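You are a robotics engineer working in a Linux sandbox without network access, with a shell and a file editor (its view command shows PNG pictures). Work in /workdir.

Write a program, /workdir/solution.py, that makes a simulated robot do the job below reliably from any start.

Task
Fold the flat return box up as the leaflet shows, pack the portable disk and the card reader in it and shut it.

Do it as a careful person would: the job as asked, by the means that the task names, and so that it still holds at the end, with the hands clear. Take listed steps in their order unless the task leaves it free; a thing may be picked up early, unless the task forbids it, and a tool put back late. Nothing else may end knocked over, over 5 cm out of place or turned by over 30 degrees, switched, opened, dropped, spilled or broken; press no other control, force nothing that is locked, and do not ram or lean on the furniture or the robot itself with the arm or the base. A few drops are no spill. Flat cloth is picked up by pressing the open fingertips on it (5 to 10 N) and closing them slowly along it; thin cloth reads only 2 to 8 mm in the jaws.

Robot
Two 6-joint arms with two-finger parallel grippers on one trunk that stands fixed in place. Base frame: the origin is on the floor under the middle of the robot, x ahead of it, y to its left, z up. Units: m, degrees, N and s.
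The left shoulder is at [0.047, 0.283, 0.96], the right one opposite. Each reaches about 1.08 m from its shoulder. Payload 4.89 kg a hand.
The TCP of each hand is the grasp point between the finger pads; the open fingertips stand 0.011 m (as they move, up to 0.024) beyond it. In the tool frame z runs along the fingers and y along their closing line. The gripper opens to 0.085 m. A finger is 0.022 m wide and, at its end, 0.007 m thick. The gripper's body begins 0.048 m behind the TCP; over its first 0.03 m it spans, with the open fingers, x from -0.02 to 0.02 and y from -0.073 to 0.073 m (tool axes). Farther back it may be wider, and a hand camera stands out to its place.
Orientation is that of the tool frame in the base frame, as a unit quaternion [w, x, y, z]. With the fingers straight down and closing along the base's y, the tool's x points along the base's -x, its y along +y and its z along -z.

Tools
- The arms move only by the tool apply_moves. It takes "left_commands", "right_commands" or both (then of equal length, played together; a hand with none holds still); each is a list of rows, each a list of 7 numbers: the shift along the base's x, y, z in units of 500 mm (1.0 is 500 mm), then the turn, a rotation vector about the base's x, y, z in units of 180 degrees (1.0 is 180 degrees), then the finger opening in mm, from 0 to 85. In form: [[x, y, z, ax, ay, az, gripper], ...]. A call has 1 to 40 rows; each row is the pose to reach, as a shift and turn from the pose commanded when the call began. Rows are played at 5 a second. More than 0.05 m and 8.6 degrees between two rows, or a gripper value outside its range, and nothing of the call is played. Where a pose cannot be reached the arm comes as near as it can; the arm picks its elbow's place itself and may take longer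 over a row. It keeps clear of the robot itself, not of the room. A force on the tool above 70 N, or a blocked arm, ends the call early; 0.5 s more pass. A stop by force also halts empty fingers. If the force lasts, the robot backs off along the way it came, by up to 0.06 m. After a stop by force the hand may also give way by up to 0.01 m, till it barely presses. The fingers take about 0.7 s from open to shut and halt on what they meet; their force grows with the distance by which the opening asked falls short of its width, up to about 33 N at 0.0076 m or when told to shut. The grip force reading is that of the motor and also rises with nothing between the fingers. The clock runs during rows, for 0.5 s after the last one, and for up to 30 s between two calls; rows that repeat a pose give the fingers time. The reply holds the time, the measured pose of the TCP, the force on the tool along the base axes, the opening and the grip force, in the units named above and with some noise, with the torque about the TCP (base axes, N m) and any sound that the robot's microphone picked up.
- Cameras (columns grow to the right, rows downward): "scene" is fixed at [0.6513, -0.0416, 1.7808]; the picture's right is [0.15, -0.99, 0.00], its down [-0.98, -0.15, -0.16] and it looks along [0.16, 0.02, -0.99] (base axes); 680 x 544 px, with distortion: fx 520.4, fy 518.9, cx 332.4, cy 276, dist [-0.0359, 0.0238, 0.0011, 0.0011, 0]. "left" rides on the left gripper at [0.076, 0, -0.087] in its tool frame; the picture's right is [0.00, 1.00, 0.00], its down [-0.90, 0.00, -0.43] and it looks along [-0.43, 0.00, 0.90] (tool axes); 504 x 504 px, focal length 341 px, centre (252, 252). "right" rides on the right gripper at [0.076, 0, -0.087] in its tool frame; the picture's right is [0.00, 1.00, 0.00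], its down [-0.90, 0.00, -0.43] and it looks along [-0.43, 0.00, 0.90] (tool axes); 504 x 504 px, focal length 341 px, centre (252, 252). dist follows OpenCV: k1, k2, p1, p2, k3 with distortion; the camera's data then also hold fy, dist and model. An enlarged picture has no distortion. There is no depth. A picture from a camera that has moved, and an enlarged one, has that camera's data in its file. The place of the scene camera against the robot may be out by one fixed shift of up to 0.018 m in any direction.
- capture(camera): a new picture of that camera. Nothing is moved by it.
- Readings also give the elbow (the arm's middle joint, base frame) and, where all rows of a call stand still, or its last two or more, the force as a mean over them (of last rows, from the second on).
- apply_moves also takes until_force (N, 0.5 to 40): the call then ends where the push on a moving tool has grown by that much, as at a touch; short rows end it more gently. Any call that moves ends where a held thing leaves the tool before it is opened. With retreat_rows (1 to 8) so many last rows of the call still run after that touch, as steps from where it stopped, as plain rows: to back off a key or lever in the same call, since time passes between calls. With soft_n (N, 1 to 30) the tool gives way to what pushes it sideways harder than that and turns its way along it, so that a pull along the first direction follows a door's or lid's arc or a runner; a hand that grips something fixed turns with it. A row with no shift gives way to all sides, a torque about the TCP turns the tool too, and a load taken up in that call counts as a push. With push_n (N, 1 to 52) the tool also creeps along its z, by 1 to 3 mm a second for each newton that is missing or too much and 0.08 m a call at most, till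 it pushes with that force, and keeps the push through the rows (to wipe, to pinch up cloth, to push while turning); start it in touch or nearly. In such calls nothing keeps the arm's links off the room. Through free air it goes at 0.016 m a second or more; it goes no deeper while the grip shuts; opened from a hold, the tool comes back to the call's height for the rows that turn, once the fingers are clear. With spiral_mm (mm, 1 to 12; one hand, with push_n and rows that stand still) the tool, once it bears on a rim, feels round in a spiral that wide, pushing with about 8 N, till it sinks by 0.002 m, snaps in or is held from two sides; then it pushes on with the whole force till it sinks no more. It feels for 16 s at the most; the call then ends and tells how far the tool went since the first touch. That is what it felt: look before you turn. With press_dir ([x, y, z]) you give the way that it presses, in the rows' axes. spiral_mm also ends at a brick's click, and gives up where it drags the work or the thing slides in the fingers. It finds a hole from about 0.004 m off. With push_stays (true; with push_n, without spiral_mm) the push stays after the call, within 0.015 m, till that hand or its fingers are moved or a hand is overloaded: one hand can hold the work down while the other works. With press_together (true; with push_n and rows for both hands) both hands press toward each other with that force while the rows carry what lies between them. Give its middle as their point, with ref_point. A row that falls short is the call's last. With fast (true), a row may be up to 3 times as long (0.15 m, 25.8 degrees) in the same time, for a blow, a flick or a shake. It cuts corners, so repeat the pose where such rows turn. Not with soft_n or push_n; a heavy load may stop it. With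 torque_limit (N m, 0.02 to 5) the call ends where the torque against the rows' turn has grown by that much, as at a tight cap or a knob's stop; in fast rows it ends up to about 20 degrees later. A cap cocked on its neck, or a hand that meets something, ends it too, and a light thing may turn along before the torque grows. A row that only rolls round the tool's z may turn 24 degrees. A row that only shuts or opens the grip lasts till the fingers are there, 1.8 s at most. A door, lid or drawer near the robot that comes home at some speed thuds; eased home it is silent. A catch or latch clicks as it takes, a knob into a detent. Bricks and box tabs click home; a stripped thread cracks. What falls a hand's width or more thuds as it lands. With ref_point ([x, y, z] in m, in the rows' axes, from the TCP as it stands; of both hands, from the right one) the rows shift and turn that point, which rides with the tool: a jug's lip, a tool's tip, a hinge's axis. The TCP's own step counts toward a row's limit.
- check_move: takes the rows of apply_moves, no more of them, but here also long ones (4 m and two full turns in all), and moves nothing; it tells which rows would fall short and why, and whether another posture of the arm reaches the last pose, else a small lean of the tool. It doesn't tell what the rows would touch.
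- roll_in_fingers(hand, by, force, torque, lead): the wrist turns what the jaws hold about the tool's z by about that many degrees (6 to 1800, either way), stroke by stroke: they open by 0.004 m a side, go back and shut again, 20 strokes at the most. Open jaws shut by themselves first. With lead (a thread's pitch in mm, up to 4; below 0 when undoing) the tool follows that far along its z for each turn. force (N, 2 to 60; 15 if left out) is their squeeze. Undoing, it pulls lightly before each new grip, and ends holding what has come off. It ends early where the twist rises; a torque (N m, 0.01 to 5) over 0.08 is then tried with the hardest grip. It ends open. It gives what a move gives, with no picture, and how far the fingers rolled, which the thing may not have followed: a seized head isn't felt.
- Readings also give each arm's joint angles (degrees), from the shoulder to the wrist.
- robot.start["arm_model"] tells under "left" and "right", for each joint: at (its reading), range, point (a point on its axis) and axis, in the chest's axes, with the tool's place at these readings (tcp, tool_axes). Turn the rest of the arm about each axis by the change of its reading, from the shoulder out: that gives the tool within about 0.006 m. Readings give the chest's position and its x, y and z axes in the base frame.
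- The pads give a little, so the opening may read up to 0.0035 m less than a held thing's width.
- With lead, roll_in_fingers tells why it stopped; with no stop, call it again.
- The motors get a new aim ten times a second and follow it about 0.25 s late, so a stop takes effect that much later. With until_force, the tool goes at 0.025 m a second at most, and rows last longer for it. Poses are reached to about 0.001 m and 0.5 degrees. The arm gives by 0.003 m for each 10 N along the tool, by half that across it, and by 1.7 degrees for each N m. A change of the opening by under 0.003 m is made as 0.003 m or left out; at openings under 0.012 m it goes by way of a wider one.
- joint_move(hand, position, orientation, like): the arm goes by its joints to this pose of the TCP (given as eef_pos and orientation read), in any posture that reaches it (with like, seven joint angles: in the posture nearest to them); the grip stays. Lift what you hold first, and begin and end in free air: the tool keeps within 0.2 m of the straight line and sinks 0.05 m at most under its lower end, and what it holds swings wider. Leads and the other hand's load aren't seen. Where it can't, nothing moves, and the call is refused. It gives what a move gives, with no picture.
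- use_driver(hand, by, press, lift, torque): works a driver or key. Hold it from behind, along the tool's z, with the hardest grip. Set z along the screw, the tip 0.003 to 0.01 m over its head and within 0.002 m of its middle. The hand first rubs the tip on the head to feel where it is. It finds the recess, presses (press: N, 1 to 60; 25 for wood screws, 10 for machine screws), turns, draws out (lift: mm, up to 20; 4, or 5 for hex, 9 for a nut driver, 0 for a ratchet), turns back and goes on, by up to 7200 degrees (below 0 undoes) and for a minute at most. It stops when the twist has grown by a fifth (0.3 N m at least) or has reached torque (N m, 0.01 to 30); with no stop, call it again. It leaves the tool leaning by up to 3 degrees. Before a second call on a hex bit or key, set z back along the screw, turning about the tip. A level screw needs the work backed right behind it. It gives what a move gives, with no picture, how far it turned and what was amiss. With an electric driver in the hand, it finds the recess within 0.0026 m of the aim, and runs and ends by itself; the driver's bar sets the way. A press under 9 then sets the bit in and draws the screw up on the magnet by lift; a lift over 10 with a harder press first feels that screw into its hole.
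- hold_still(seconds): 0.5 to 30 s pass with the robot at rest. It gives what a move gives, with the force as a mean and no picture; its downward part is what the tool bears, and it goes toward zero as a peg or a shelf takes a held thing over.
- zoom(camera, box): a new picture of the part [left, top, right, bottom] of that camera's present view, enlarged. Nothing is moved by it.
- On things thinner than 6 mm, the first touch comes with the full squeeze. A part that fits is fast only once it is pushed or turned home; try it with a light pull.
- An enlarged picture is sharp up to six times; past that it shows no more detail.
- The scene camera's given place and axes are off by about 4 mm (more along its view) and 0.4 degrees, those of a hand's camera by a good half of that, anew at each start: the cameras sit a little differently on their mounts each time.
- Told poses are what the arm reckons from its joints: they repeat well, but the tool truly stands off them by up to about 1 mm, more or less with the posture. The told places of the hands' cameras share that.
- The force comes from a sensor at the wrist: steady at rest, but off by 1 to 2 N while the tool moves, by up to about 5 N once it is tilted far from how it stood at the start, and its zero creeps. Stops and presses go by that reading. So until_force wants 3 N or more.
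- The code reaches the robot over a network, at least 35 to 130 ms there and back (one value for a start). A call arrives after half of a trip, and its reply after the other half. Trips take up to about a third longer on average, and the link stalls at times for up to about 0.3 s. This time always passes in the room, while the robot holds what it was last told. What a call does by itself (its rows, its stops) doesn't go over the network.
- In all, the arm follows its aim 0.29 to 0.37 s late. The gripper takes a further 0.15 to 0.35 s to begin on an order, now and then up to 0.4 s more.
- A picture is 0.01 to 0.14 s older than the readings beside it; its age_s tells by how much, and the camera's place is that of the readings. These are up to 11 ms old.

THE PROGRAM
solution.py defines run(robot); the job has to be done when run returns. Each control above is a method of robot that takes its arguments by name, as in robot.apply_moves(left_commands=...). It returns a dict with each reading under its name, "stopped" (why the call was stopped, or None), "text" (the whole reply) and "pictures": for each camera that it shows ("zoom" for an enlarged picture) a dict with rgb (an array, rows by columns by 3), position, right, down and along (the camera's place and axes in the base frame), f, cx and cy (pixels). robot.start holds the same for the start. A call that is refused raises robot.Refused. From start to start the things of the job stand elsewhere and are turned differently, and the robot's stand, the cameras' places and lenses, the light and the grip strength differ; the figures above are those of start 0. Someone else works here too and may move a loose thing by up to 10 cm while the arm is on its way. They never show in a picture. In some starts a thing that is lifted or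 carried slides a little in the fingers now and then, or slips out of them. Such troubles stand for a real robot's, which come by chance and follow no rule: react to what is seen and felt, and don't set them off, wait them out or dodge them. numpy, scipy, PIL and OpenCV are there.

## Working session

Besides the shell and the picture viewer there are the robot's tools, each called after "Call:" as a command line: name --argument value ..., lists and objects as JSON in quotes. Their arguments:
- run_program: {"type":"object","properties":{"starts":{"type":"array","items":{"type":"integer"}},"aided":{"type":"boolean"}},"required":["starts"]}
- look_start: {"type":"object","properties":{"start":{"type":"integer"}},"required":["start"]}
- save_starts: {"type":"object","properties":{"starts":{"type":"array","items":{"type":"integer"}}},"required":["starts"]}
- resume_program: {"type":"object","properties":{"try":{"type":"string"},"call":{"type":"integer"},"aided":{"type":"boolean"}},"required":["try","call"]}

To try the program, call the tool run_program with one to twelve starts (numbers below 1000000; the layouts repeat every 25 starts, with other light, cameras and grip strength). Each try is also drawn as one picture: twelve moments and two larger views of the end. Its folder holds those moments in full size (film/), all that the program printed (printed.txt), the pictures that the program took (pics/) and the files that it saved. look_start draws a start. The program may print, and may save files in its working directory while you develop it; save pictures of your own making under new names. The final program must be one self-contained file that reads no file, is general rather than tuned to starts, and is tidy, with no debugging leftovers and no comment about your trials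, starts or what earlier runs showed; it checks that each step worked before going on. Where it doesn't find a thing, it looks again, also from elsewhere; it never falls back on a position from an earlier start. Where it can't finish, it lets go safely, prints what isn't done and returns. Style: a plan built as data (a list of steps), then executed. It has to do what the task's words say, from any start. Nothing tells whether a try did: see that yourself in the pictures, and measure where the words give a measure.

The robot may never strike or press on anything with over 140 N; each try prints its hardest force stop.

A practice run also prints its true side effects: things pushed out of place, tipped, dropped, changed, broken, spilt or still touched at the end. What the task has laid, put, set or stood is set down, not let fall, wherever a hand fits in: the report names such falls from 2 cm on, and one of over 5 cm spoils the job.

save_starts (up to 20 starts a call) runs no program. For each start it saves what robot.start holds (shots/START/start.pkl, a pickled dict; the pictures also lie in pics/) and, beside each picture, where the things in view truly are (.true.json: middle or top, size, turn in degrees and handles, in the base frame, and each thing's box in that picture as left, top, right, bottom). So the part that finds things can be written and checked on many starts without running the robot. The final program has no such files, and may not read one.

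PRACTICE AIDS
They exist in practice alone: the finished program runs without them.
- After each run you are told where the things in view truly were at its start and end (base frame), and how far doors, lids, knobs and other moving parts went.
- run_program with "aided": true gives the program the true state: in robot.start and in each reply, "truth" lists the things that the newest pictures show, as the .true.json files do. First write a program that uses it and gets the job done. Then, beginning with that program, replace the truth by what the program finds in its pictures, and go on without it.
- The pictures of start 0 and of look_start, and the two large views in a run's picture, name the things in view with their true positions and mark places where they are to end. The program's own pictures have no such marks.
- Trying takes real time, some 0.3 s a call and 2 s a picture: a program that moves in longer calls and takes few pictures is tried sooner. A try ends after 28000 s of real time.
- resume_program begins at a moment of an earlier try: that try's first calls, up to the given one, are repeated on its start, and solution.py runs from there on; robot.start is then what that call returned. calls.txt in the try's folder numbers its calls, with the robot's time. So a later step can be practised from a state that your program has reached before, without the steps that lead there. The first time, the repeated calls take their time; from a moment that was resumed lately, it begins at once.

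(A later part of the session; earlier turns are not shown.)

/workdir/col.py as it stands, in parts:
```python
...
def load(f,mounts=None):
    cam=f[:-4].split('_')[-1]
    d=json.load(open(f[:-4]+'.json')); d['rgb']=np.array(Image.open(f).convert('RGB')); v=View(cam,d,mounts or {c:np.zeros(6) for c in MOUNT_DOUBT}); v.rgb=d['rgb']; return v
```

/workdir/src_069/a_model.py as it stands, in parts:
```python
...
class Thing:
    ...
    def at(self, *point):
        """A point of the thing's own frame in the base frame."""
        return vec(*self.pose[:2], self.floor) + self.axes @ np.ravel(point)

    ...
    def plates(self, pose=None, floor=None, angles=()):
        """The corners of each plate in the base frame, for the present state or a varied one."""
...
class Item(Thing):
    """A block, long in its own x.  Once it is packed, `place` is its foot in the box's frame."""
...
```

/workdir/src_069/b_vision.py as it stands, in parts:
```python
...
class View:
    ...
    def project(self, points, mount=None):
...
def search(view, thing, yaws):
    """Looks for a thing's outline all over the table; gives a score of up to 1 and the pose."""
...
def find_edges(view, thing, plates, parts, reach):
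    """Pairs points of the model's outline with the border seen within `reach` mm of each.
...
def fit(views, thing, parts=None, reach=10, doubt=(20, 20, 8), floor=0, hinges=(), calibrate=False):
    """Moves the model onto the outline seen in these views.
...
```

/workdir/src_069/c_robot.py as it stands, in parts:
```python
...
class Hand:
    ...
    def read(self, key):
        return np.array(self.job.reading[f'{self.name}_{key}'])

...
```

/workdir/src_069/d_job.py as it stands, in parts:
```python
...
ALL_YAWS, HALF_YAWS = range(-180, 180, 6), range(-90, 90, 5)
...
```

```bash
cd /workdir && cat src/d_job.py && cat src/g_pack.py
```

```text
# -------------------------------------------------------------------------------------- the job

USUAL_TABLE = 740.0
FOLDING_Y, PACKING_Y = 225.0, 122.0
LOOK_HEIGHT = 190.0
RESTS = {'left': (560, 500), 'right': (560, -260)}
ALL_YAWS, HALF_YAWS = range(-180, 180, 6), range(-90, 90, 5)
# Which hand pins the box, where and how; and where the other hand looks from meanwhile.
Hold = namedtuple('Hold', 'hand spot axes eye height', defaults=[CARD])


class Job:
    """What is known of the room and the things, and the ways to learn more."""

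    def __init__(self, robot):
        self.robot, self.reading = robot, robot.start
        self.left, self.right = Hand(self, 'left'), Hand(self, 'right')
        self.left.other, self.right.other = self.right, self.left
        self.mounts = None
        self.box = Thing('box', 'card', blank_panels(), CARD)
        self.items = {item.name: item for item in (Item('portable disk', 'navy', 96, 52, 16),
                                                   Item('card reader', 'white', 80, 44, 17))}
        self.loose = set()
        self.corner = None
        self.work_pose = None
        self.clicks = 0

    @property
    def table(self):
        return self.box.floor

    def move(self, **arguments):
        """Plays rows and counts the clicks heard; tells why the move was stopped, if it was."""
        self.reading = self.robot.apply_moves(**arguments)
        self.clicks += str(self.reading.get('heard', '')).count('click')
        return self.reading['stopped']

    def view(self, camera):
        return View(camera, self.robot.capture(camera=camera)['pictures'][camera], self.mounts)

    def pose(self, point, axes, grip=0):
        """A hand's pose, given in the box's frame."""
        return Pose(self.box.at(point), self.box.axes @ axes, grip)

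    def park(self, hand):
        place = vec(*RESTS[hand.name], self.table + 230)
        if np.linalg.norm(hand.tip - place) > 20:
            hand.travel(Pose(place, posture(), 0), 230, rest=0)

    def make_way(self, hand):
        """Takes a hand out to its own side of the box."""
        side = 1 if hand is self.left else -1
        place = vec(min(hand.tip[0], 680), np.clip(self.box.pose[1] + 300 * side, -260, 540),
                    self.table + max(LOOK_HEIGHT, hand.headroom))
        if hand.pressing or side * (hand.tip[1] - place[1]) < -10:
            hand.travel(Pose(place, posture(), 0), 150, rest=0)

    def view_from(self, hand, spot, height=LOOK_HEIGHT, roll=0):
        """A picture with the fingers above a spot, or as near to that as the arm gets."""
        shoulder = hand.arm.points[0][:2]
        way = spot[:2] - shoulder
        spot = shoulder + way * min(1, 850 / np.linalg.norm(way))
        place = vec(*spot, self.table + max(height, hand.headroom))
        hand.travel(Pose(place, posture(roll=roll), 0), min(height, 170))
        return self.view(hand.name)

    def view_down(self, spot):
        """A picture by the right hand, which leans so that its camera looks straight down."""
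        hand, axes = self.right, posture(-125, 25, -125)
        shoulder = hand.arm.points[0][:2]
        way = spot[:2] + 60 * heading(-125)[:2] - shoulder
        spot = shoulder + way * min(1, 950 / np.linalg.norm(way))
        place = vec(spot[0], max(spot[1], self.corner[1]), self.table + 150)
        hand.travel(Pose(place, axes, 0), 130)
        return self.view(hand.name)

    def match_box(self, views, reach=10):
        """Fits the box's pose and loose creases to these views; a poor match changes nothing."""
        box = self.box
        before = box.pose, dict(box.angles)
        result = fit(views, box, [part for part in box.panels if not part.endswith('ear')], reach,
                     doubt=(reach, reach, reach / 3), hinges=sorted(self.loose))
        if result.share > 0.65 and (result.doubt < (2, 2, 0.7)).all():
            return True
        box.pose, box.angles = before
        return False

    def view_box(self, hand, eye):
        return [self.view_from(hand, self.box.at(*eye, 0))]

    def look(self, hand, eye):
        """Measures the box from above a point of it; searches for it if it is not there."""
        box = self.box
        for nearer in (1, 0.7, 0.4, 0):
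            views = self.view_box(hand, np.multiply(eye, nearer))
            if self.match_box(views):
                return views
            views.append(self.view('scene'))
            if self.match_box(views):
                return views
            if not self.match_box(views, 20):
                yaws = box.pose[2] + np.arange(-48, 49, 4)
                score, pose = max((search(view, box, yaws) for view in views), key=first)
                if score > 0.45:
                    box.pose = pose
                for hinge in [part for part in box.panels if part in self.loose]:
                    self.measure(views, hinge)
                self.match_box(views, 20)
        raise Trouble('the box is not to be seen')

    def measure(self, views, hinge, low=0, high=130):
        """The range of angles that a crease may have, going by the outline."""
        least, most = fitting_angles(views, self.box, hinge, np.arange(low, high, 2.0))
        self.box.angles[hinge] = np.clip(self.box.angles[hinge], least, most)
        return least, most

    def in_place(self, slack):
        """Whether the box lies where it is to be worked, once such a place has been chosen."""
        if self.work_pose is None:
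            return True
        return (np.abs(wrap(self.box.pose - self.work_pose)) < (slack, slack, slack / 4)).all()

    def pin(self, hold):
        """One hand pins the box, then the other measures it; gives that free hand."""
        hand = getattr(self, hold.hand)
        corner = -(PAD @ hold.axes.T)[:, 2].min()
        place = vec(*hold.spot, hold.height + corner)

        def pinned():
            return hand.pressing and np.linalg.norm(self.box.local(hand.tip) - place) < 9

        for _ in range(2):
            if not pinned():
                self.make_way(hand.other)
                hand.travel(self.pose(place + 63 * UP, hold.axes), 130, rest=0)
                if hand.touch(60, 10):
                    hand.go(hand.rise(110))
                else:
                    hand.press(32)
            self.look(hand.other, hold.eye)
            require(self.in_place(24), 'the box has been moved')
            if pinned():
                return hand.other
        raise Trouble('the box is not where it was seen')

    def back_off(self):
        """Lets go of everything and takes both hands clear."""
        for hand in sorted((self.left, self.right), key=lambda hand: hand.pressing):
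            try:
                hand.settle()
                if hand.holds:
                    hand.set_jaws(min(85, hand.gap + 16), rest=4)
                self.park(hand)
            except (Trouble, self.robot.Refused) as trouble:
                print(f'While backing off: {trouble}.')


# ------------------------------------------------------------------------------------- packing

TRAY = vec(93, 79)         # half the tray's outer size
CARRY_HEIGHT = 72.0
LONG_TILT = 55.0           # the hand's lean for the longest reach
SURE, LIKELY = 0.58, 0.48  # scores of the search for an item
LOOKOUTS = [(760, -120), (930, -120), (780, -260), (930, -280), (950, 80)]
Grasp = namedtuple('Grasp', 'tilt flip pose')


def in_tray(job, item):
    return item.pose is not None and keeps_off(job.box, TRAY, item.at(0, 0, 0)) < 0


def seen(job, item, view):
    """Finds an item in a view from nearby, on the table or in the tray."""
    score, item.pose = search(view, item, HALF_YAWS)
    if score > SURE and (in_tray(job, item) or fit([view], item, reach=6).share > 0.6):
        return True
    item.pose = None
    return False


def found_near(job, item, spot):
    """Looks at a spot, and again from right above the item if that shows off to one side."""
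    for _ in range(3):
        if not seen(job, item, job.view_down(spot)):
            return False
        if np.linalg.norm((item.pose - spot)[:2]) < 40:
            break
        spot = item.pose
    return True


def found(job, item):
    """Looks where the item was last seen, then from the ceiling, and then all over the table."""
    job.make_way(job.left)
    if item.pose is not None and found_near(job, item, item.pose):
        return True
    for spot in [None, job.box.pose] + LOOKOUTS:
        if spot is None:
            job.park(job.right)
            job.park(job.left)
        view = job.view('scene') if spot is None else job.view_down(vec(*spot))
        score, pose = search(view, item, HALF_YAWS)
        if score > LIKELY and found_near(job, item, pose):
            return True
    return False


def locate(job, item):
    require(found(job, item), f'the {item.name} is not to be seen')


def clear_of_others(job, item, points, gap):
    return all(keeps_off(other, other.half, points) > gap for other in job.items.values()
               if other is not item and other.pose is not None and other.place is None)


def gripping(item, foot, toward, tilt, flip):
    """The hand across an item whose foot is at this point, leaning along the item's length."""
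    axes = posture(toward, tilt, toward + flip)
    cos, sin, _ = heading(tilt)
    reach = (8.5 - 11 * sin) / cos + shortening(item.width)
    return Pose(foot + 10 * UP + reach * axes[:, 2], axes, item.width + 22)


def laying(job, item, x, tilt, flip):
    """The hand holding an item lengthwise on the floor of the tray."""
    return gripping(item, job.box.at(x, 3, CARD), job.box.pose[2] - 90, tilt, flip)._replace(grip=0)


def find_grasp(job, item, shift=0):
    """The most upright grasp that the arm reaches and that leaves the fingers room, or None."""
    foot = item.at(0, 0, 0) + shift
    for (tilt, flip), end in product(((15, 0), (15, 180), (25, 0), (25, 180), (35, 0)), (0, 180)):
        pose = gripping(item, foot, item.pose[2] + end, tilt, flip)
        fingers, knuckles = (
            pose.tip + np.array(list(product((-13, 0, 13), (-side, side), [-up]))) @ pose.axes.T
            for side, up in ((pose.grip / 2 + 12, 12), (pose.grip / 2 + 33, 55)))
        if (clear_of_others(job, item, fingers, 2) and keeps_off(job.box, TRAY, knuckles) > 2
                and reaches(job.right, pose, raised(pose, 90), laying(job, item, 22, tilt, flip))):
            return Grasp(tilt, flip, pose)
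    return None


def reaches(hand, *poses):
    """Whether the arm gets to these poses with its elbow still bent."""
    return all(joints is not None and joints[2] > 15 for joints in map(hand.arm.solve, poses))


def out_of_the_way(job, item, shift=0, margin=0):
    """Whether an item keeps off the strip of table on which the box is worked."""
    points = item.outline(shift)
    return ((points[:, 1] < -12 - margin) | (points[:, 0] > job.work_pose[0] + 135 + margin)).all()


def homeward(job, item):
    return bearing(job.right.arm.points[0] - item.at(0, 0, 0))


def has_room(job, item, pose):
    """Whether the fingers, in this pose, keep off the box and the other item."""
    side = pose.grip / 2 + 12
    fingers = pose.tip + np.array(list(product((-13, 13), (-side, side), [0]))) @ pose.axes.T
    return clear_of_others(job, item, fingers, 2) and keeps_off(job.box, TRAY, fingers) > 22


def come_down(job, item, pose):
    """Lowers the fingers beside an item."""
    job.make_way(job.left)
    job.right.travel(raised(pose, 22), 90, rest=0)
    require(not job.right.touch(22, 6), f'the {item.name} is not where it was seen')


def free_shifts(job, item, good):
    """The lengths and headings of the ways along which an item can slide to a good place."""
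    square = product(range(30, 200, 20), item.pose[2] + np.arange(0, 360, 90))
    aslant = product(range(50, 260, 20), homeward(job, item) + vec(0, -25, 25, -50, 50, 90))
    for length, toward in [*square, *aslant]:
        shift = length * heading(toward)
        swept = np.vstack([item.outline(part * shift) for part in between(0, 1, 6)])
        on_table = (item.outline(shift)[:, :2].min(0) > job.corner + 8).all()
        if (on_table and clear_of_others(job, item, swept, 6)
                and keeps_off(job.box, TRAY, swept) > 4 and good(shift)):
            yield length, toward


def push(job, item, length, toward):
    """Pushes an item from behind with two fingertips; tells whether the arm could get there."""
    hand, middle, way, grip = job.right, item.at(0, 0, 0), heading(toward), 24
    depth = ((middle - item.outline()) @ way).max()
    for tilt, flip in ((0, 0), (0, 180), (25, 0), (25, 180), (38, 0), (48, 0), (56, 0)):
        axes = posture(toward, tilt, toward + flip)
        cos, sin, _ = heading(tilt)
        height = 4.5 + 11 * sin - shortening(grip) * cos
        touch = middle + height * UP - way * (depth + (11 + (item.thickness - height) * sin) / cos)
        start, stop = (Pose(touch + way * by, axes, grip) for by in (-9, length))
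        if has_room(job, item, start) and reaches(hand, raised(start, 90), start, stop):
            come_down(job, item, start)
            hand.go(stop, step=10, rest=1)
            hand.go(moved(stop, -6 * way))
            item.pose = item.pose + length * way
            return True
    return False


def drag(job, item, length, toward):
    """Takes an item by its near end and drags it; tells whether the arm could get there."""
    hand, shift = job.right, length * heading(toward)
    near = homeward(job, item) + wrap(item.pose[2] - homeward(job, item), 180)
    for skew, depth in product((0, -10, 10, -20, 20, -30, 30, -40, 40), (36, 28, 20, 14)):
        foot = item.at(0, 0, 0) + (item.half[0] - depth) * heading(near)
        start = gripping(item, foot, near + skew, LONG_TILT, 0)._replace(grip=85)
        stop = moved(start, shift)
        if has_room(job, item, start) and reaches(hand, raised(start, 90), start, stop):
            come_down(job, item, start)
            hand.set_jaws(0, rest=4)
            if hand.holds:
                hand.go(moved(hand.aim, shift), step=15, rest=1)
                item.pose = item.pose + shift
            hand.set_jaws(85, rest=4)
            return True
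    return False


def swivel(job, item):
    """Turns an item that lies crosswise to the arm, by a push on its far end."""
    hand, home = job.right, homeward(job, item)
    far = home + wrap(item.pose[2] - home, 180) + 180
    outward = heading(far + 90 * np.sign(wrap(home + 180 - far)))
    touch = item.at(0, 0, 11) + (item.half[0] - 10) * heading(far) - item.half[1] * outward
    for length, skew in product((30, 20), (-15, 15, -25, 25)):
        axes = posture(home + skew, LONG_TILT, home + skew)
        start, stop = (Pose(touch + (by - bulge(axes, outward)) * outward, axes, 0)
                       for by in (-8, length))
        if (has_room(job, item, start) and has_room(job, item, moved(stop, item.width * outward))
                and reaches(hand, raised(start, 90), start, stop)):
            come_down(job, item, start)
            hand.go(stop, step=8, rest=1)
            hand.go(start)
            return True
    return False


def slide(job, item, good):
    """Moves an item along the table toward a good place, in the simplest way that the arm has."""
    shifts = []
    for shift in free_shifts(job, item, good):
        if push(job, item, *shift):
            return
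        shifts.append(shift)
    require(shifts and (any(drag(job, item, *shift) for shift in shifts[:8]) or swivel(job, item)),
            f'the {item.name} cannot be moved to a better place')


def clear_work_place(job):
    """Pushes away any item that lies where the box's front is to be worked."""
    for item in job.items.values():
        for _ in range(3):
            if item.pose is None or out_of_the_way(job, item, margin=4):
                break
            locate(job, item)
            if out_of_the_way(job, item):
                break
            slide(job, item, lambda shift: (out_of_the_way(job, item, shift, 12)
                                            and find_grasp(job, item, shift)))
            locate(job, item)
        else:
            raise Trouble(f'the {item.name} is in the way')


def take(job, item):
    """Grips an item on the table; one that can't be gripped where it lies is pushed first."""
    hand = job.right
    for _ in range(7):
        grasp = find_grasp(job, item)
        if grasp is None:
            slide(job, item, lambda shift: (find_grasp(job, item, shift)
                                            and find_grasp(job, item, 0.75 * shift)))
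        else:
            hand.travel(raised(grasp.pose, 40), 90)
            expected = item.pose
            match = fit([job.view('right')], item, reach=8)
            if match.share > 0.6 and (np.abs(item.pose - expected) < 5).all():
                hand.go(raised(grasp.pose, 18))
                if not hand.touch(18, 6):
                    hand.set_jaws(0, rest=4)
                    require(abs(hand.gap + 1.5 - item.width) < 4,
                            f'the {item.name} is not between the fingers')
                    return grasp
        locate(job, item)
    raise Trouble(f'the {item.name} could not be gripped')


def set_down(job, item, grasp, x):
    """Carries the item into the tray and lets go once it rests; else it is put back."""
    hand, goal = job.right, laying(job, item, x, grasp.tilt, grasp.flip)
    try:
        above = raised(goal, CARRY_HEIGHT - CARD)
        hand.go(raised(hand.aim, CARRY_HEIGHT), moved(above, job.box.axes @ (0, -140, 0)), above,
                step=25, rest=1, carrying=True)
        require(hand.holds, f'the {item.name} slipped out')
        hand.touch(CARRY_HEIGHT + 1, 6, carrying=True)
        require(hand.tip[2] - goal.tip[2] < 26, f'the {item.name} does not go into the box')
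    except Trouble:
        hand.set_jaws(0, rest=3)
        if hand.holds:
            hand.travel(raised(grasp.pose, 20)._replace(grip=0), CARRY_HEIGHT + 10)
            hand.touch(24, 6)
        raise
    hand.set_jaws(item.width + 9, rest=4)
    hand.go(moved(hand.aim, -80 * hand.aim.axes[:, 2]), step=25)


def look_in_tray(job, item):
    """Measures the tray anew, and the place of an item in it."""
    view = job.view_down(job.box.pose)
    if not job.match_box([view]):
        job.look(job.right, (0, -40))
        view = job.view_down(job.box.pose)
    item.place = None
    require(seen(job, item, view) and in_tray(job, item), f'the {item.name} is not in the box')
    item.place = job.box.local(item.outline())


def hemmed_in(job, item):
    """Whether an item lies outside the box but too near it to be gripped."""
    return (not in_tray(job, item) and keeps_off(job.box, TRAY, item.outline()) < 50
            and find_grasp(job, item) is None)


def at_front_wall(job, item):
    return in_tray(job, item) and job.box.local(item.outline())[:, 1].min() < -62


def draw_in(job, item):
    """Draws an item that lies at the front wall, or on it, to the middle of the tray."""
    hand, (x, y, _) = job.right, job.box.local(item.at(0, 0, 0))
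    height, grip = (np.interp(y, (-70, -25), ends) for ends in ((48, 5), (85, item.width + 16)))
    hand.travel(job.pose((x, -42, 85), posture(-90, 15, -90), grip), 110)
    hand.touch(85 - height, 6)
    hand.set_jaws(0, rest=4)
    if hand.holds:
        hand.go(moved(hand.aim, job.box.axes @ (0, 3 - y, 0)), step=6, rest=1)
        hand.touch(height, 10)
    hand.set_jaws(item.width + 9, rest=4)
    hand.go(raised(hand.aim, 80), step=25)


def pack(job, name):
    """Lays an item in the tray, lengthwise and beside whatever is there already."""
    item = job.items[name]
    if not found(job, item) or hemmed_in(job, item):
        bring(job, PACKING_Y + 90)
        locate(job, item)
    if not in_tray(job, item):
        taken = [other.place[:, 0].mean() for other in job.items.values()
                 if other is not item and other.place is not None]
        set_down(job, item, take(job, item), -24 * np.sign(taken[0]) if taken else 22)
    elif at_front_wall(job, item):
        draw_in(job, item)
    if job.work_pose[1] != PACKING_Y:
        bring(job, PACKING_Y)
        job.make_way(job.left)
    look_in_tray(job, item)
    require(not at_front_wall(job, item), f'the {name} leaves no room for the flap')


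def push_aside(job, name):
    """Moves an item toward a side of the tray, so that the fingers have room beside it."""
    item, hand, axes = job.items[name], job.right, posture(-90, 15, -90)
    job.make_way(job.left)
    for _ in range(3):
        if item.place is not None:
            x, y, _ = item.place.T
            sx = 1 if x.mean() > 0 else -1
            near, far = (sx * x).min(), (sx * x).max()
            shift = min(21 - near, 76 - far)
            if shift < 6:
                return
            start, stop = (job.pose((sx * (near - 11 + by), y.mean(), 9), axes)
                           for by in (-8, shift))
            hand.travel(raised(start, 20), 90, rest=0)
            if not hand.touch(20, 6):
                hand.go(stop, step=5, rest=1)
                hand.go(stop._replace(tip=(stop.tip + start.tip) / 2))
        look_in_tray(job, item)
    raise Trouble(f'the {name} does not move aside')
```

```bash
cd /workdir && sed -n 1,140p src/e_fold.py && cat src/z_plan.py && cat col.py && cat build.py
```

```text
# ------------------------------------------------------------------------- finding and placing

def survey(job):
    """Finds the blank and the table's height and edge, and calibrates the cameras on the blank."""
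    box = job.box
    box.floor, job.mounts = USUAL_TABLE, {camera: np.zeros(6) for camera in MOUNT_DOUBT}
    for hand in (job.left, job.right):
        job.park(hand)
    score, box.pose = search(job.view('scene'), box, ALL_YAWS)
    for hand, spot in ((job.left, (720, 300)), (job.left, (720, 80)), (job.right, (720, -100))):
        if score < 0.6:
            job.park(hand.other)
            found = search(job.view_from(hand, vec(*spot), 330), box, ALL_YAWS)
            score, box.pose = max((score, box.pose), found, key=first)
    require(score > 0.45, 'the flat box is not to be seen')

    job.park(job.right)
    views = [job.view_from(job.left, box.at(0, 60, 0))]
    require(fit(views, box, reach=25, floor=20).share > 0.6, 'the flat box is not where it was')
    near = box.at(0, 40, 0) - 50 * X
    job.left.travel(Pose(near + 14 * UP, posture(), 0))
    require(job.left.touch(24), 'the table is not where it was seen')
    touched = job.left.tip

    views = []
    for hand, y, height, roll in ((job.left, 60, 190, 0), (job.left, 130, 130, -90),
                                  (job.left, 20, 190, 90), (job.right, -60, 190, 0),
                                  (job.right, -90, 130, 90)):
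        if hand is job.right:
            job.make_way(job.left)
        views.append(job.view_from(hand, box.at(0, 60, 0) + (y - 60) * Y, height, roll))
    job.park(job.right)
    views.append(job.view('scene'))
    box.floor = touched[2] - CARD + 0.3
    fit(views[:1], box, reach=12)
    require((np.abs(box.local(touched)[:2]) < (85, 150)).all(), 'the flat box has been moved')
    fit(views, box, reach=25, calibrate=True)
    require(fit(views, box, reach=6, calibrate=True).share > 0.8, 'the views of the box disagree')
    job.corner = table_corner(views, job.table)
    for item in job.items.values():
        item.floor = job.table
        score, pose = search(views[-1], item, HALF_YAWS)
        item.pose = pose if score > 0.7 else None


def bring(job, y):
    """Slides the box, by a side that stands, to a place where both arms reach all they need to."""
    box = job.box
    goal = job.work_pose = vec(np.clip(765, job.corner[0] + 100, job.corner[0] + 140), y, 0)
    for _ in range(4):
        job.make_way(job.right)
        job.look(job.left, (0, 60))
        if job.in_place(12):
            return
        # The long end swings past the robot, where nothing stands, and keeps off the items.
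        yaw = wrap(box.pose[2])
        yaw += 360 * (yaw < -90)
        x = job.corner[0] + 90 if abs(yaw) > 20 else goal[0]
        via = vec(x, y + 45 * (1 - np.cos(np.radians(yaw))), yaw)
        way = [vec(*box.pose[:2], yaw)]
        for stop in (via, vec(x, y, 0), goal):
            change = np.abs(stop - way[-1])
            way += list(between(way[-1], stop, int(max(*change[:2] / 15, change[2] / 4)) + 1))

        def grips(sx, roll):
            return [Pose(vec(*pose[:2], job.table) + turn(UP, pose[2]) @ (91.5 * sx, 0, 22.5),
                         posture(roll=pose[2] + roll), 0) for pose in way]

        def reached(hand, poses):
            joints, count = hand.arm.solve(poses[0]), 0
            while joints is not None and count < len(poses):
                joints = hand.arm.solve(poses[count], joints)
                count += joints is not None
            return count

        standing = [sx for sx, side in SIDES.items() if box.angles[side] > 45]
        require(standing and box.angles['lid'] < 70, 'no side stands free to move the box by')
        options = [(reached(hand, grips(sx, roll)), hand, grips(sx, roll))
                   for hand, sx, roll in product((job.left, job.right), standing, (90, -90))]
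        count, hand, poses = max(options, key=first)
        require(count > 1, 'the box is out of reach')
        job.make_way(hand.other)
        hand.travel(poses[0]._replace(grip=44))
        hand.set_jaws(0, rest=3)
        if 1 < hand.gap < 6:
            hand.go(*poses[1:count], rest=1, carrying=True)
            box.pose = way[count - 1]
        hand.set_jaws(36)
    raise Trouble('the box did not come to the work place')


# ------------------------------------------------------------------------------------- folding

SIDES = {-1: 'left side', 1: 'right side'}
# A crease springs back to about half of the angle that it is bent to, so panels are bent far over.
SIDE_BEND, EAR_BEND = 180, 188
# A point of a crease, the way out along the flat panel and the panel's width there.
Crease = namedtuple('Crease', 'hinge out width')
# How a flat panel is creased: the finger's roll and load, how far it is bent, where it must stay.
Fold = namedtuple('Fold', 'part crease hold roll load bend least')

ON_FRONT = Hold('left', (0, -100), posture(90, 45, 0), (0, -150))
FROM_BACK = Hold('left', (0, 45), posture(90, 35, 0), (0, -110))
FROM_FRONT = Hold('right', (-15, -35), posture(-100, 40, -100), (0, 110))
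BETWEEN_EARS = Hold('right', (0, -40), posture(-90, 35, 0), (0, 110))
ON_LID = Hold('right', (0, 160), posture(-100, 40, -100), (0, 260))
BY_FAR_WING = ON_LID._replace(eye=(110, 260))
IN_TRAY = Hold('right', (0, 15), posture(-100, 30, -100), (0, 150))
ON_RIDGE = Hold('right', (0, -65.3), posture(-90, 45, -90), (0, 90), RIM)

INNER_WALL = Fold('inner wall', Crease(vec(0, -133, CARD / 2), -Y, 55.2), ON_FRONT, 90, 15, 100, 28)
FLAP = Fold('flap', Crease(vec(0, 272.5, CARD / 2), Y, 46.5), ON_LID, -90, 16, 130, 50)
NEAR_WING = Fold('left wing', Crease(vec(-87, 222, CARD / 2), -X, 45.6), ON_LID, 0, 16, 170, 80)
FAR_WING = Fold('right wing', Crease(vec(87, 222, CARD / 2), X, 45.6), BY_FAR_WING, 0, 16, 170, 80)


def pry(job, hand, crease, axes, load):
    """Raises a flat panel a little: a fingertip presses on its edge and lifts it by friction."""
    hinge, out, width = crease
    outward = job.box.axes @ out
    place = (hinge + out * (width + 15)) * (1, 1, 0)
    hand.travel(job.pose(place + 4 * UP, axes))
    # There is nothing to touch where the panel overhangs the table.
    place[2] = 0.4 + (job.box.local(hand.tip)[2] if hand.touch(10) else 0)
    hand.go(job.pose(place, axes), rest=2)
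    unloaded, advance, push = hand.force, 5.5, 0
    while push < load - 1.2 and (place - hinge) @ out - advance > width - 2:
        place = place - out * advance
        hand.go(job.pose(place, axes), step=2, rest=2)
        push = (hand.force - unloaded) @ outward
        advance = 2.5 if push < 1.5 else (load - push) / 2.6
    give = max(push, 0) / 2.8

    def arc(angle):
        cos, sin, _ = heading(angle)
        return place + (width - give) * (sin * UP - (1 - cos) * out)

    hand.go(*(job.pose(arc(angle), axes) for angle in between(0, 38, 12)), rest=1)
    clear = (hinge + out * (width + 15)) * (1, 1, 0)
    away = arc(38) + out * (give + 2) - 3 * UP, clear + 10 * UP, clear + 2 * UP
# ------------------------------------------------------------------------------------- the plan

Step = namedtuple('Step', 'name action arguments', defaults=[()])
PLAN = [
    Step('find the flat box', survey),
    Step('fold up the near side', raise_side, ['near']),
    Step('bring the box within reach', bring, [FOLDING_Y]),
    Step('fold up the other side', raise_side, ['other']),
    Step('turn the back ears in', fold_ears, ['back']),
    Step('turn the front ears in', fold_ears, ['front']),
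    Step('set the sides upright', set_sides_upright),
    Step('clear the work place', clear_work_place),
    Step('crease the inner wall', fold_up, [INNER_WALL]),
    Step('lock the front wall', lock_front),
    Step('bring the lid within reach', bring, [PACKING_Y]),
    Step('crease the flap', fold_up, [FLAP]),
    Step('crease the near wing', fold_up, [NEAR_WING]),
    Step('crease the far wing', fold_up, [FAR_WING]),
    Step('raise the lid', lift_lid),
    Step('pack the portable disk', pack, ['portable disk']),
    Step('make room beside the disk', push_aside, ['portable disk']),
    Step('pack the card reader', pack, ['card reader']),
    Step('shut the box', shut),
]
TRIES = 4


def run(robot):
    job = Job(robot)
    for done, step in enumerate(PLAN):
        for tried in range(TRIES):
            try:
                if tried and job.work_pose is not None:
                    bring(job, job.work_pose[1])
                step.action(job, *step.arguments)
                break
            except (Trouble, robot.Refused) as trouble:
                print(f'Could not {step.name}: {trouble}.')
                job.back_off()
        else:
            print('Not done:', '; '.join(left.name for left in PLAN[done:]) + '.')
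            return
    job.back_off()
    print('Done.')
import glob,json,sys
from PIL import Image
exec(''.join(open(f).read() for f in sorted(glob.glob('src/*.py'))))
np.set_printoptions(precision=2,suppress=True,linewidth=200)
def load(f,mounts=None):
    cam=f[:-4].split('_')[-1]
    d=json.load(open(f[:-4]+'.json')); d['rgb']=np.array(Image.open(f).convert('RGB')); v=View(cam,d,mounts or {c:np.zeros(6) for c in MOUNT_DOUBT}); v.rgb=d['rgb']; return v
"""build.py [final] [from=RUN:STEP] [last=N] [loud=0] [stop=0] [extra=file]"""
import sys,glob,pickle,base64
o=dict(a.split('=') if '=' in a else (a,1) for a in sys.argv[1:])
src=''.join(open(f).read() for f in sorted(glob.glob('src/*.py')))
if 'final' not in o:
    import json
    STARTS={}
    for n in range(25):
        t=[t for f in glob.glob(f'shots/{n}/pics/*.true.json') for t in json.load(open(f))['things'] if t['name']=='flat return box'][0]
        STARTS[n]=[1000*t['centre'][0],1000*t['centre'][1],t['yaw']]
    state=model=''; first=call=0
    if 'from' in o:
        r,first=o['from'].split(':'); first=int(first); d=glob.glob(f'runs/{r}*')[0]
        call,st=pickle.load(open(d+'/states.pkl','rb'))[first]
        state=base64.b64encode(st).decode(); model=base64.b64encode(open(d+'/model.pkl','rb').read()).decode()
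        print('resume',d,'call',call)
    src+=f"\nSTATE={state!r}\nMODEL={model!r}\nCALL0={call}\nFIRST={int(o.get('first',first))}\nLAST={o.get('last')}\nLOUD={o.get('loud',1)}\nSTOP={o.get('stop',1)}\nKEEP={o.get('keep',1)}\nEXTRA=None\nVAR={{}}\nTRACE={{}}\nSPLIT=99\nONLY={eval('['+o.get('only','')+']')}\nSTARTS={STARTS}\n"+open('dev.py').read()
    if 'extra' in o: src+=open(o['extra']).read()
compile(src,'solution.py','exec'); open('solution.py','w').write(src)
```

```bash
cd /workdir && cat src/a_model.py && ls runs/069_start4012 && cat runs/069_start4012/printed.txt && cat runs/069_start4013/printed.txt
```

```text
"""Folds the flat return box, packs the portable disk and the card reader in it, and shuts it.

Lengths are in millimetres and angles in degrees.  The box's own frame has its origin under the
middle of the base, y toward the lid and z up.  A hand's place is that of its closed fingertips.
"""
from collections import namedtuple
from itertools import product
from operator import itemgetter

import cv2
import numpy as np
from scipy.spatial.transform import Rotation

X, Y, UP = np.eye(3)
first = itemgetter(0)


class Trouble(Exception):
    """A step did not have the effect that it should have had."""


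def require(holds, trouble):
    if not holds:
        raise Trouble(trouble)


def vec(*parts):
    return np.array(parts, float)


def turn(axis, angle):
    return cv2.Rodrigues(np.radians(angle) * np.asarray(axis, float))[0]


def turn_of(matrix):
    """The rotation vector of a matrix, in degrees."""
    return np.degrees(Rotation.from_matrix(matrix).as_rotvec())


def heading(angle):
    return vec(np.cos(np.radians(angle)), np.sin(np.radians(angle)), 0)


def slope(angle):
    """A direction in the y-z plane, counted from the y axis upward."""
    return np.roll(heading(angle), 1)


def bearing(way):
    return np.degrees(np.arctan2(way[1], way[0]))


def wrap(angle, period=360):
    return (angle + period / 2) % period - period / 2


def between(start, end, count):
    """So many even steps from start to end, the start left out."""
    return np.linspace(start, end, count + 1)[1:]


def through(states, count):
    """So many even steps from each of these states to the next."""
    return np.vstack([between(start, end, count) for start, end in zip(states, states[1:])])


# ---------------------------------------------------------------------------------- the things

CARD = 3.0   # thickness of the board
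RIM = 56.0   # height of the walls
BEVEL = 2.5  # rounding of the items' edges
Panel = namedtuple('Panel', 'parent hinge out outline')


def band(*rows):
    """The outline that has these half widths at these values of y."""
    return [(x, y) for x, y in rows] + [(-x, y) for x, y in rows[::-1]]


def blank_panels():
    """Each panel as it lies flat: its parent, a point of its crease, the way out, its outline."""
    panels = {
        'base': Panel(None, None, None, band((91.5, -76.5), (91.5, 76.5))),
        'front wall': Panel('base', (0, -76.5), -Y, band((92.5, -76.5), (92.5, -129.7))),
        'ridge': Panel('front wall', (0, -129.7), -Y, band((91, -129.7), (91, -136.3))),
        'inner wall': Panel('ridge', (0, -136.3), -Y, band((89, -136.3), (86, -188.2))),
        'back wall': Panel('base', (0, 76.5), Y, band((92, 76.5), (92, 129.4))),
        'lid': Panel('back wall', (0, 129.4), Y, band((88, 129.4), (88, 274))),
        'flap': Panel('lid', (0, 272.5), Y, band((82.5, 272.5), (71, 319))),
    }
    side = [(91.5, -74.3), (145, -74.3), (145, 74.3), (91.5, 74.3)]
    ear = [(95, 73.2), (143, 73.2), (143, 114), (133, 133), (95, 133)]
    wing = [(87, 136.5), (97, 139), (106, 144), (115, 154), (124, 168), (132.6, 186),
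            (132.6, 250), (87, 266)]
    for sx, name in ((-1, 'left'), (1, 'right')):
        panels[f'{name} side'] = Panel('base', (91.5 * sx, 0), sx * X, np.multiply(side, (sx, 1)))
        panels[f'{name} wing'] = Panel('lid', (87 * sx, 200), sx * X, np.multiply(wing, (sx, 1)))
        for sy, end in ((-1, 'front'), (1, 'back')):
            panels[f'{name} {end} ear'] = Panel(f'{name} side', (120 * sx, 73.2 * sy), sy * Y,
                                                np.multiply(ear, (sx, sy)))
    return panels


class Thing:
    """Convex plates joined by creases, lying at pose = (x, y, yaw) on a floor of some height."""

    def __init__(self, name, colour, panels, thickness):
        self.name, self.colour, self.panels, self.thickness = name, colour, panels, thickness
        self.pose = None
        self.floor = 0.0
        self.angles = {part: 0.0 for part, panel in panels.items() if panel.parent}
        self.flat = {part: np.array([(x, y, z) for z in (0, thickness) for x, y in panel.outline])
                     for part, panel in panels.items()}

    @property
    def axes(self):
        return turn(UP, self.pose[2])

    def at(self, *point):
        """A point of the thing's own frame in the base frame."""
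        return vec(*self.pose[:2], self.floor) + self.axes @ np.ravel(point)

    def local(self, points):
        return (points - self.at(0, 0, 0)) @ self.axes

    def plates(self, pose=None, floor=None, angles=()):
        """The corners of each plate in the base frame, for the present state or a varied one."""
        pose = self.pose if pose is None else pose
        angles = {**self.angles, **dict(angles)}
        frames = {None: (turn(UP, pose[2]), vec(*pose[:2], self.floor if floor is None else floor))}
        for part, panel in self.panels.items():
            axes, origin = frames[panel.parent]
            if angles.get(part):
                hinge = vec(*panel.hinge, CARD / 2)
                bent = axes @ turn((panel.out[1], -panel.out[0], 0), angles[part])
                axes, origin = bent, origin + (axes - bent) @ hinge
            frames[part] = axes, origin
        return {part: self.flat[part] @ axes.T + origin
                for part, (axes, origin) in frames.items() if part}


class Item(Thing):
    """A block, long in its own x.  Once it is packed, `place` is its foot in the box's frame."""

    def __init__(self, name, colour, length, width, height):
        outline = band((length / 2, -width / 2), (length / 2, width / 2))
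        super().__init__(name, colour, {'body': Panel(None, None, None, outline)}, height)
        self.flat['body'][:, 2] = np.clip(self.flat['body'][:, 2], BEVEL, height - BEVEL)
        self.half, self.width, self.place = vec(length, width) / 2, width, None

    def outline(self, shift=0):
        """Points all over the item's foot, in the base frame."""
        points = np.array(list(product(np.linspace(-1, 1, 5), (-1, 0, 1), [0]))) * (*self.half, 0)
        return points @ self.axes.T + self.at(0, 0, 0) + shift


def keeps_off(thing, half, points):
    """How far these points keep from a rectangle round the middle of a thing."""
    return (np.abs(thing.local(points)[..., :2]) - half).max(-1).min()


calls.txt
film
film.png
pics
printed.txt
solution.py
Could not pack the card reader: the card reader is not where it was seen.
Could not pack the card reader: the card reader is not to be seen.
Done.
Could not pack the portable disk: the portable disk is not to be seen.
Could not pack the portable disk: the portable disk is not to be seen.
Could not pack the portable disk: the portable disk is not to be seen.
Could not pack the portable disk: the portable disk is not to be seen.
Not done: pack the portable disk; make room beside the disk; pack the card reader; shut the box.
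```

```bash
cd /workdir && cat > a1.py <<'E'
exec(open('col.py').read())
import os
fs=sorted(glob.glob('runs/069_start4012/pics/*_right.png'))
for f in fs:
    n=int(os.path.basename(f)[:3])
    if n<280: continue
    v=load(f)
    it=Item('card reader','white',80,44,17); it.floor=float(sys.argv[1])
    s,p=search(v,it,HALF_YAWS)
    it.pose=p
    r=fit([v],it,reach=6) if p is not None else None
    print(os.path.basename(f), v.position.round(), round(s,2), p, r and round(r.share,2), it.pose)
E
python3 -c "
import json,glob
f=glob.glob('/workdir/shots/4012/pics/*scene.true.json')[0]
print(json.dumps(json.load(open(f)),indent=0)[:1500])"
ls runs/069_start4012/pics | tail -50
```

```text
{
"time_s": 0.0,
"things": [
{
"name": "flat return box",
"centre": [
0.824,
0.169,
0.741
],
"size": [
0.183,
0.153,
0.003
],
"yaw": 7.0,
"tilt": 0,
"foot_top_z": [
0.74,
0.743
],
"box": [
239,
185,
338,
299
]
},
{
"name": "portable disk",
"centre": [
0.7,
-0.188,
0.748
],
"size": [
0.096,
0.052,
0.016
],
"yaw": 78.0,
"tilt": 0,
"foot_top_z": [
0.74,
0.756
],
"box": [
465,
289,
526,
327
]
},
{
"name": "flat return box inside",
"top": [
0.824,
0.171,
0.743
],
"size": [
0.156,
0.116
],
"yaw": 7.0
},
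{
"name": "card reader",
"centre": [
0.891,
-0.192,
0.748
],
"size": [
0.08,
0.044,
0.017
],
"yaw": 177.0,
"tilt": 0,
"foot_top_z": [
0.74,
0.757
],
"box": [
479,
178,
506,
224
]
},
{
"name": "flat return box left back ear",
"centre": [
0.695,
0.256,
0.741
],
"handles": [
[
0.702,
0.28,
0.741
]
],
"moves": "turns",
"axis": [
0.99,
0.12,
0.0
],
"pivot": [
0.697,
0.227,
0.741
],
"now": 0.0,
"shut_open": [
90.0,
0.0
],
"box": [
218,
299,
256,
330
]
},
{
"name": "flat return box left lid wing",
"centre": [
0.693,
0.358,
0.741
],
"handles": [
[
0.674,
0.369,
0.741
]
],
"moves": "turns",
"axis": [
-0.12,
0.99,
0.0
],
"pivot": [
0.713,
0.358,
0.741
],
"now": 0.0,
"shut_open": [
90.0,
0.0
],
"box": [
141,
300,
216,
334
]
},
{
"name": "flat return box left side",
"centre": [
0.707,
0.154,
0.741
],
"moves": "turns",
"axis": [
-0.12,
0.99,
0.0
],
"pivot": [
0.734,
0.157,
0.741
],
"now": -0.0,
"shut_open": [
90.0,
0.0
],
"box": [
251,
286,
341,
328
]
},
{
"name": "flat return box back wall",
"c
366_right.json
366_right.png
368_right.json
368_right.png
370_right.json
370_right.png
372_right.json
372_right.png
374_right.json
374_right.png
376_right.json
376_right.png
378_right.json
378_right.png
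380_right.json
380_right.png
382_right.json
382_right.png
384_right.json
384_right.png
387_right.json
387_right.png
390_left.json
390_left.png
393_scene.json
393_scene.png
395_right.json
395_right.png
397_right.json
397_right.png
399_right.json
399_right.png
401_right.json
401_right.png
403_right.json
403_right.png
405_right.json
405_right.png
407_right.json
407_right.png
418_left.json
418_left.png
425_left.json
425_left.png
428_right.json
428_right.png
434_left.json
434_left.png
449_right.json
449_right.png
```

```bash
cd /workdir && python3 a1.py 740
```

```text
282_right.png [ 719.   93. 1022.] 0.4 [792. 115.  75.] 0.0 [792. 115.  75.]
284_right.png [ 872. -225. 1022.] 0.94 [ 891. -194.   -5.] 0.54 [ 889.16 -194.01   -5.17]
289_right.png [ 872. -225. 1022.] 0.95 [ 891. -194.   -5.] 0.54 [ 889.19 -194.2    -5.22]
291_right.png [ 720.   94. 1022.] 0.39 [792. 115.  75.] 0.0 [792. 115.  75.]
293_right.png [ 738. -152. 1022.] 0.84 [ 894. -197.    0.] 0.53 [ 893.51 -196.73   -2.35]
295_right.png [ 875. -225. 1022.] 0.95 [ 891. -194.   -5.] 0.55 [ 892.66 -194.35   -5.15]
297_right.png [ 907. -151. 1023.] 0.56 [ 891. -197.   -5.] 0.65 [ 891.69 -195.17   -2.64]
299_right.png [ 870. -226. 1022.] 0.94 [ 891. -194.   -5.] 0.59 [ 889.22 -194.08   -5.22]
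301_right.png [ 758. -229. 1021.] 0.92 [ 894. -194.    0.] 0.61 [ 892.66 -193.87   -0.07]
303_right.png [ 873. -223. 1022.] 0.95 [ 891. -194.   -5.] 0.55 [ 889.36 -194.22   -5.17]
306_right.png [ 907. -231. 1022.] 0.92 [ 891. -194.   -5.] 0.52 [ 891.83 -192.72   -2.57]
308_right.png [ 872. -222. 1022.] 0.95 [ 891. -194.   -5.] 0.54 [ 889.34 -194.16   -5.14]
310_right.png [ 913.   41. 1021.] 0.62 [1023.   16.   80.] 0.47 [1022.41   16.91   82.96]
312_right.png [ 947.  -32. 1022.] 0.6 [1023.   25.   85.] 0.57 [1021.61   22.72   82.81]
321_right.png [ 946.  -29. 1022.] 0.62 [1056.   25.  -90.] 0.57 [1056.79   23.36  -92.47]
326_right.png [ 874. -225. 1022.] 0.93 [ 891. -194.   -5.] 0.56 [ 889.26 -194.07   -5.3 ]
328_right.png [ 716.   94. 1022.] 0.39 [792. 115.  75.] 0.0 [792. 115.  75.]
330_right.png [ 739. -152. 1022.] 0.82 [ 894. -197.    0.] 0.49 [ 893.54 -196.86   -2.4 ]
332_right.png [ 872. -225. 1022.] 0.95 [ 891. -194.   -5.] 0.56 [ 892.62 -194.2    -5.17]
334_right.png [ 908. -152. 1022.] 0.56 [ 891. -197.   -5.] 0.67 [ 891.93 -195.06   -2.62]
336_right.png [ 869. -224. 1022.] 0.94 [ 891. -194.   -5.] 0.56 [ 889.27 -193.85   -4.99]
338_right.png [ 758. -231. 1021.] 0.93 [ 894. -194.    0.] 0.59 [ 892.73 -193.66   -0.2 ]
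340_right.png [ 872. -222. 1022.] 0.95 [ 891. -194.   -5.] 0.56 [ 889.47 -194.27   -5.25]
342_right.png [ 908. -230. 1022.] 0.93 [ 891. -194.   -5.] 0.53 [ 891.63 -192.86   -2.51]
344_right.png [ 869. -222. 1022.] 0.95 [ 891. -194.   -5.] 0.54 [ 892.61 -194.3    -5.26]
347_right.png [ 912.   41. 1022.] 0.62 [1056.   16.  -90.] 0.48 [1057.76   16.79  -92.39]
349_right.png [ 952.  -43. 1022.] 0.6 [1056.   25.  -90.] 0.52 [1056.42   23.7   -92.55]
364_right.png [ 872. -226. 1022.] 0.95 [ 891. -194.   -5.] 0.56 [ 892.54 -194.31   -5.21]
366_right.png [ 716.  182. 1022.] 0.39 [786. 205. -85.] 0.0 [786. 205. -85.]
368_right.png [ 739. -152. 1023.] 0.83 [ 894. -197.    0.] 0.49 [ 893.46 -196.87   -2.34]
370_right.png [ 872. -226. 1022.] 0.95 [ 891. -194.   -5.] 0.58 [ 889.36 -194.25   -5.03]
372_right.png [ 908. -150. 1022.] 0.57 [ 891. -197.   -5.] 0.66 [ 892.06 -195.24   -2.69]
374_right.png [ 869. -226. 1022.] 0.95 [ 891. -194.   -5.] 0.56 [ 889.21 -194.08   -5.19]
376_right.png [ 758. -230. 1022.] 0.92 [ 894. -194.    0.] 0.56 [ 892.82 -193.76   -0.18]
378_right.png [ 872. -223. 1022.] 0.95 [ 891. -194.   -5.] 0.52 [ 892.55 -194.28   -5.29]
380_right.png [ 907. -231. 1022.] 0.92 [ 891. -194.   -5.] 0.51 [ 891.7  -192.84   -2.53]
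382_right.png [ 870. -222. 1022.] 0.94 [ 891. -194.   -5.] 0.54 [ 889.33 -194.15   -5.16]
384_right.png [ 913.   41. 1022.] 0.63 [1056.   16.  -90.] 0.48 [1057.75   16.8   -92.42]
387_right.png [ 952.  -44. 1022.] 0.6 [1056.   25.  -90.] 0.52 [1056.54   23.55  -92.56]
395_right.png [ 872. -226. 1023.] 0.94 [ 891. -194.   -5.] 0.56 [ 889.18 -194.     -5.2 ]
397_right.png [ 716.  182. 1022.] 0.39 [786. 205. -85.] 0.0 [786. 205. -85.]
399_right.png [ 738. -152. 1023.] 0.84 [ 894. -197.    0.] 0.5 [ 893.38 -196.96   -2.4 ]
401_right.png [ 872. -226. 1022.] 0.95 [ 891. -194.   -5.] 0.56 [ 892.66 -194.18   -5.26]
403_right.png [ 908. -151. 1022.] 0.57 [ 891. -197.   -5.] 0.65 [ 891.96 -195.26   -2.73]
405_right.png [ 869. -226. 1022.] 0.94 [ 891. -194.   -5.] 0.55 [ 889.44 -193.77   -4.7 ]
407_right.png [ 794. -187.  870.] 0.92 [ 897. -191.    0.] 0.46 [ 899.9  -191.83    1.16]
428_right.png [ 716.   92. 1022.] 0.98 [711. 124. -90.] 0.0 [711. 124. -90.]
449_right.png [ 664.   14. 1041.] 0.34 [1017. -266.   -5.] 0.0 [1017. -266.   -5.]
```

```bash
cd /workdir && cat > a2.py <<'E'
exec(open('col.py').read())
def show(f,it,scale=5,half=70):
    v=load(f)
    s,p=search(v,it,HALF_YAWS); it.pose=p
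    r=fit([v],it,reach=6)
    c=v.project(it.at(0,0,8)).astype(int)
    pad=lambda a: cv2.copyMakeBorder(np.uint8(a),half,half,half,half,cv2.BORDER_CONSTANT)
    crop=lambda a: cv2.resize(pad(a)[c[1]:c[1]+2*half,c[0]:c[0]+2*half],None,fx=scale,fy=scale,interpolation=cv2.INTER_NEAREST)
    im=crop(v.rgb)
    cls=np.zeros_like(v.rgb); cls[v.colours['table']]=(0,0,160); cls[v.colours['white']]=(255,255,255); cls[v.colours['card']]=(200,120,0); cls[v.colours['navy']]=(0,160,0)
    im2=crop(cls)
    P=v.project(it.plates()['body']); P=(P-c+half+0.5)*scale
    h=cv2.convexHull(np.float32(P)).astype(np.int32)
    blend,pix,nor,n=find_edges(v,it,it.plates(),it.plates(),6)
    for i in (im,im2):
        cv2.polylines(i,[h],True,(255,0,0),1)
        for q in pix: cv2.circle(i,tuple(((q-c+half+0.5)*scale).astype(int).tolist()),2,(0,255,0),-1)
    print(f,s,r,n,len(pix))
    return np.hstack([im,im2])
if __name__=='__main__':
    it=Item('card reader','white',80,44,17); it.floor=740
    Image.fromarray(show('runs/069_start4012/pics/295_right.png',it)).save('v/a2.png')
E
python3 a2.py
```

```text
runs/069_start4012/pics/295_right.png 0.9466154 Fit(share=np.float64(0.5471698113207547), doubt=array([0.73, 0.62, 1.27])) 54 54
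```

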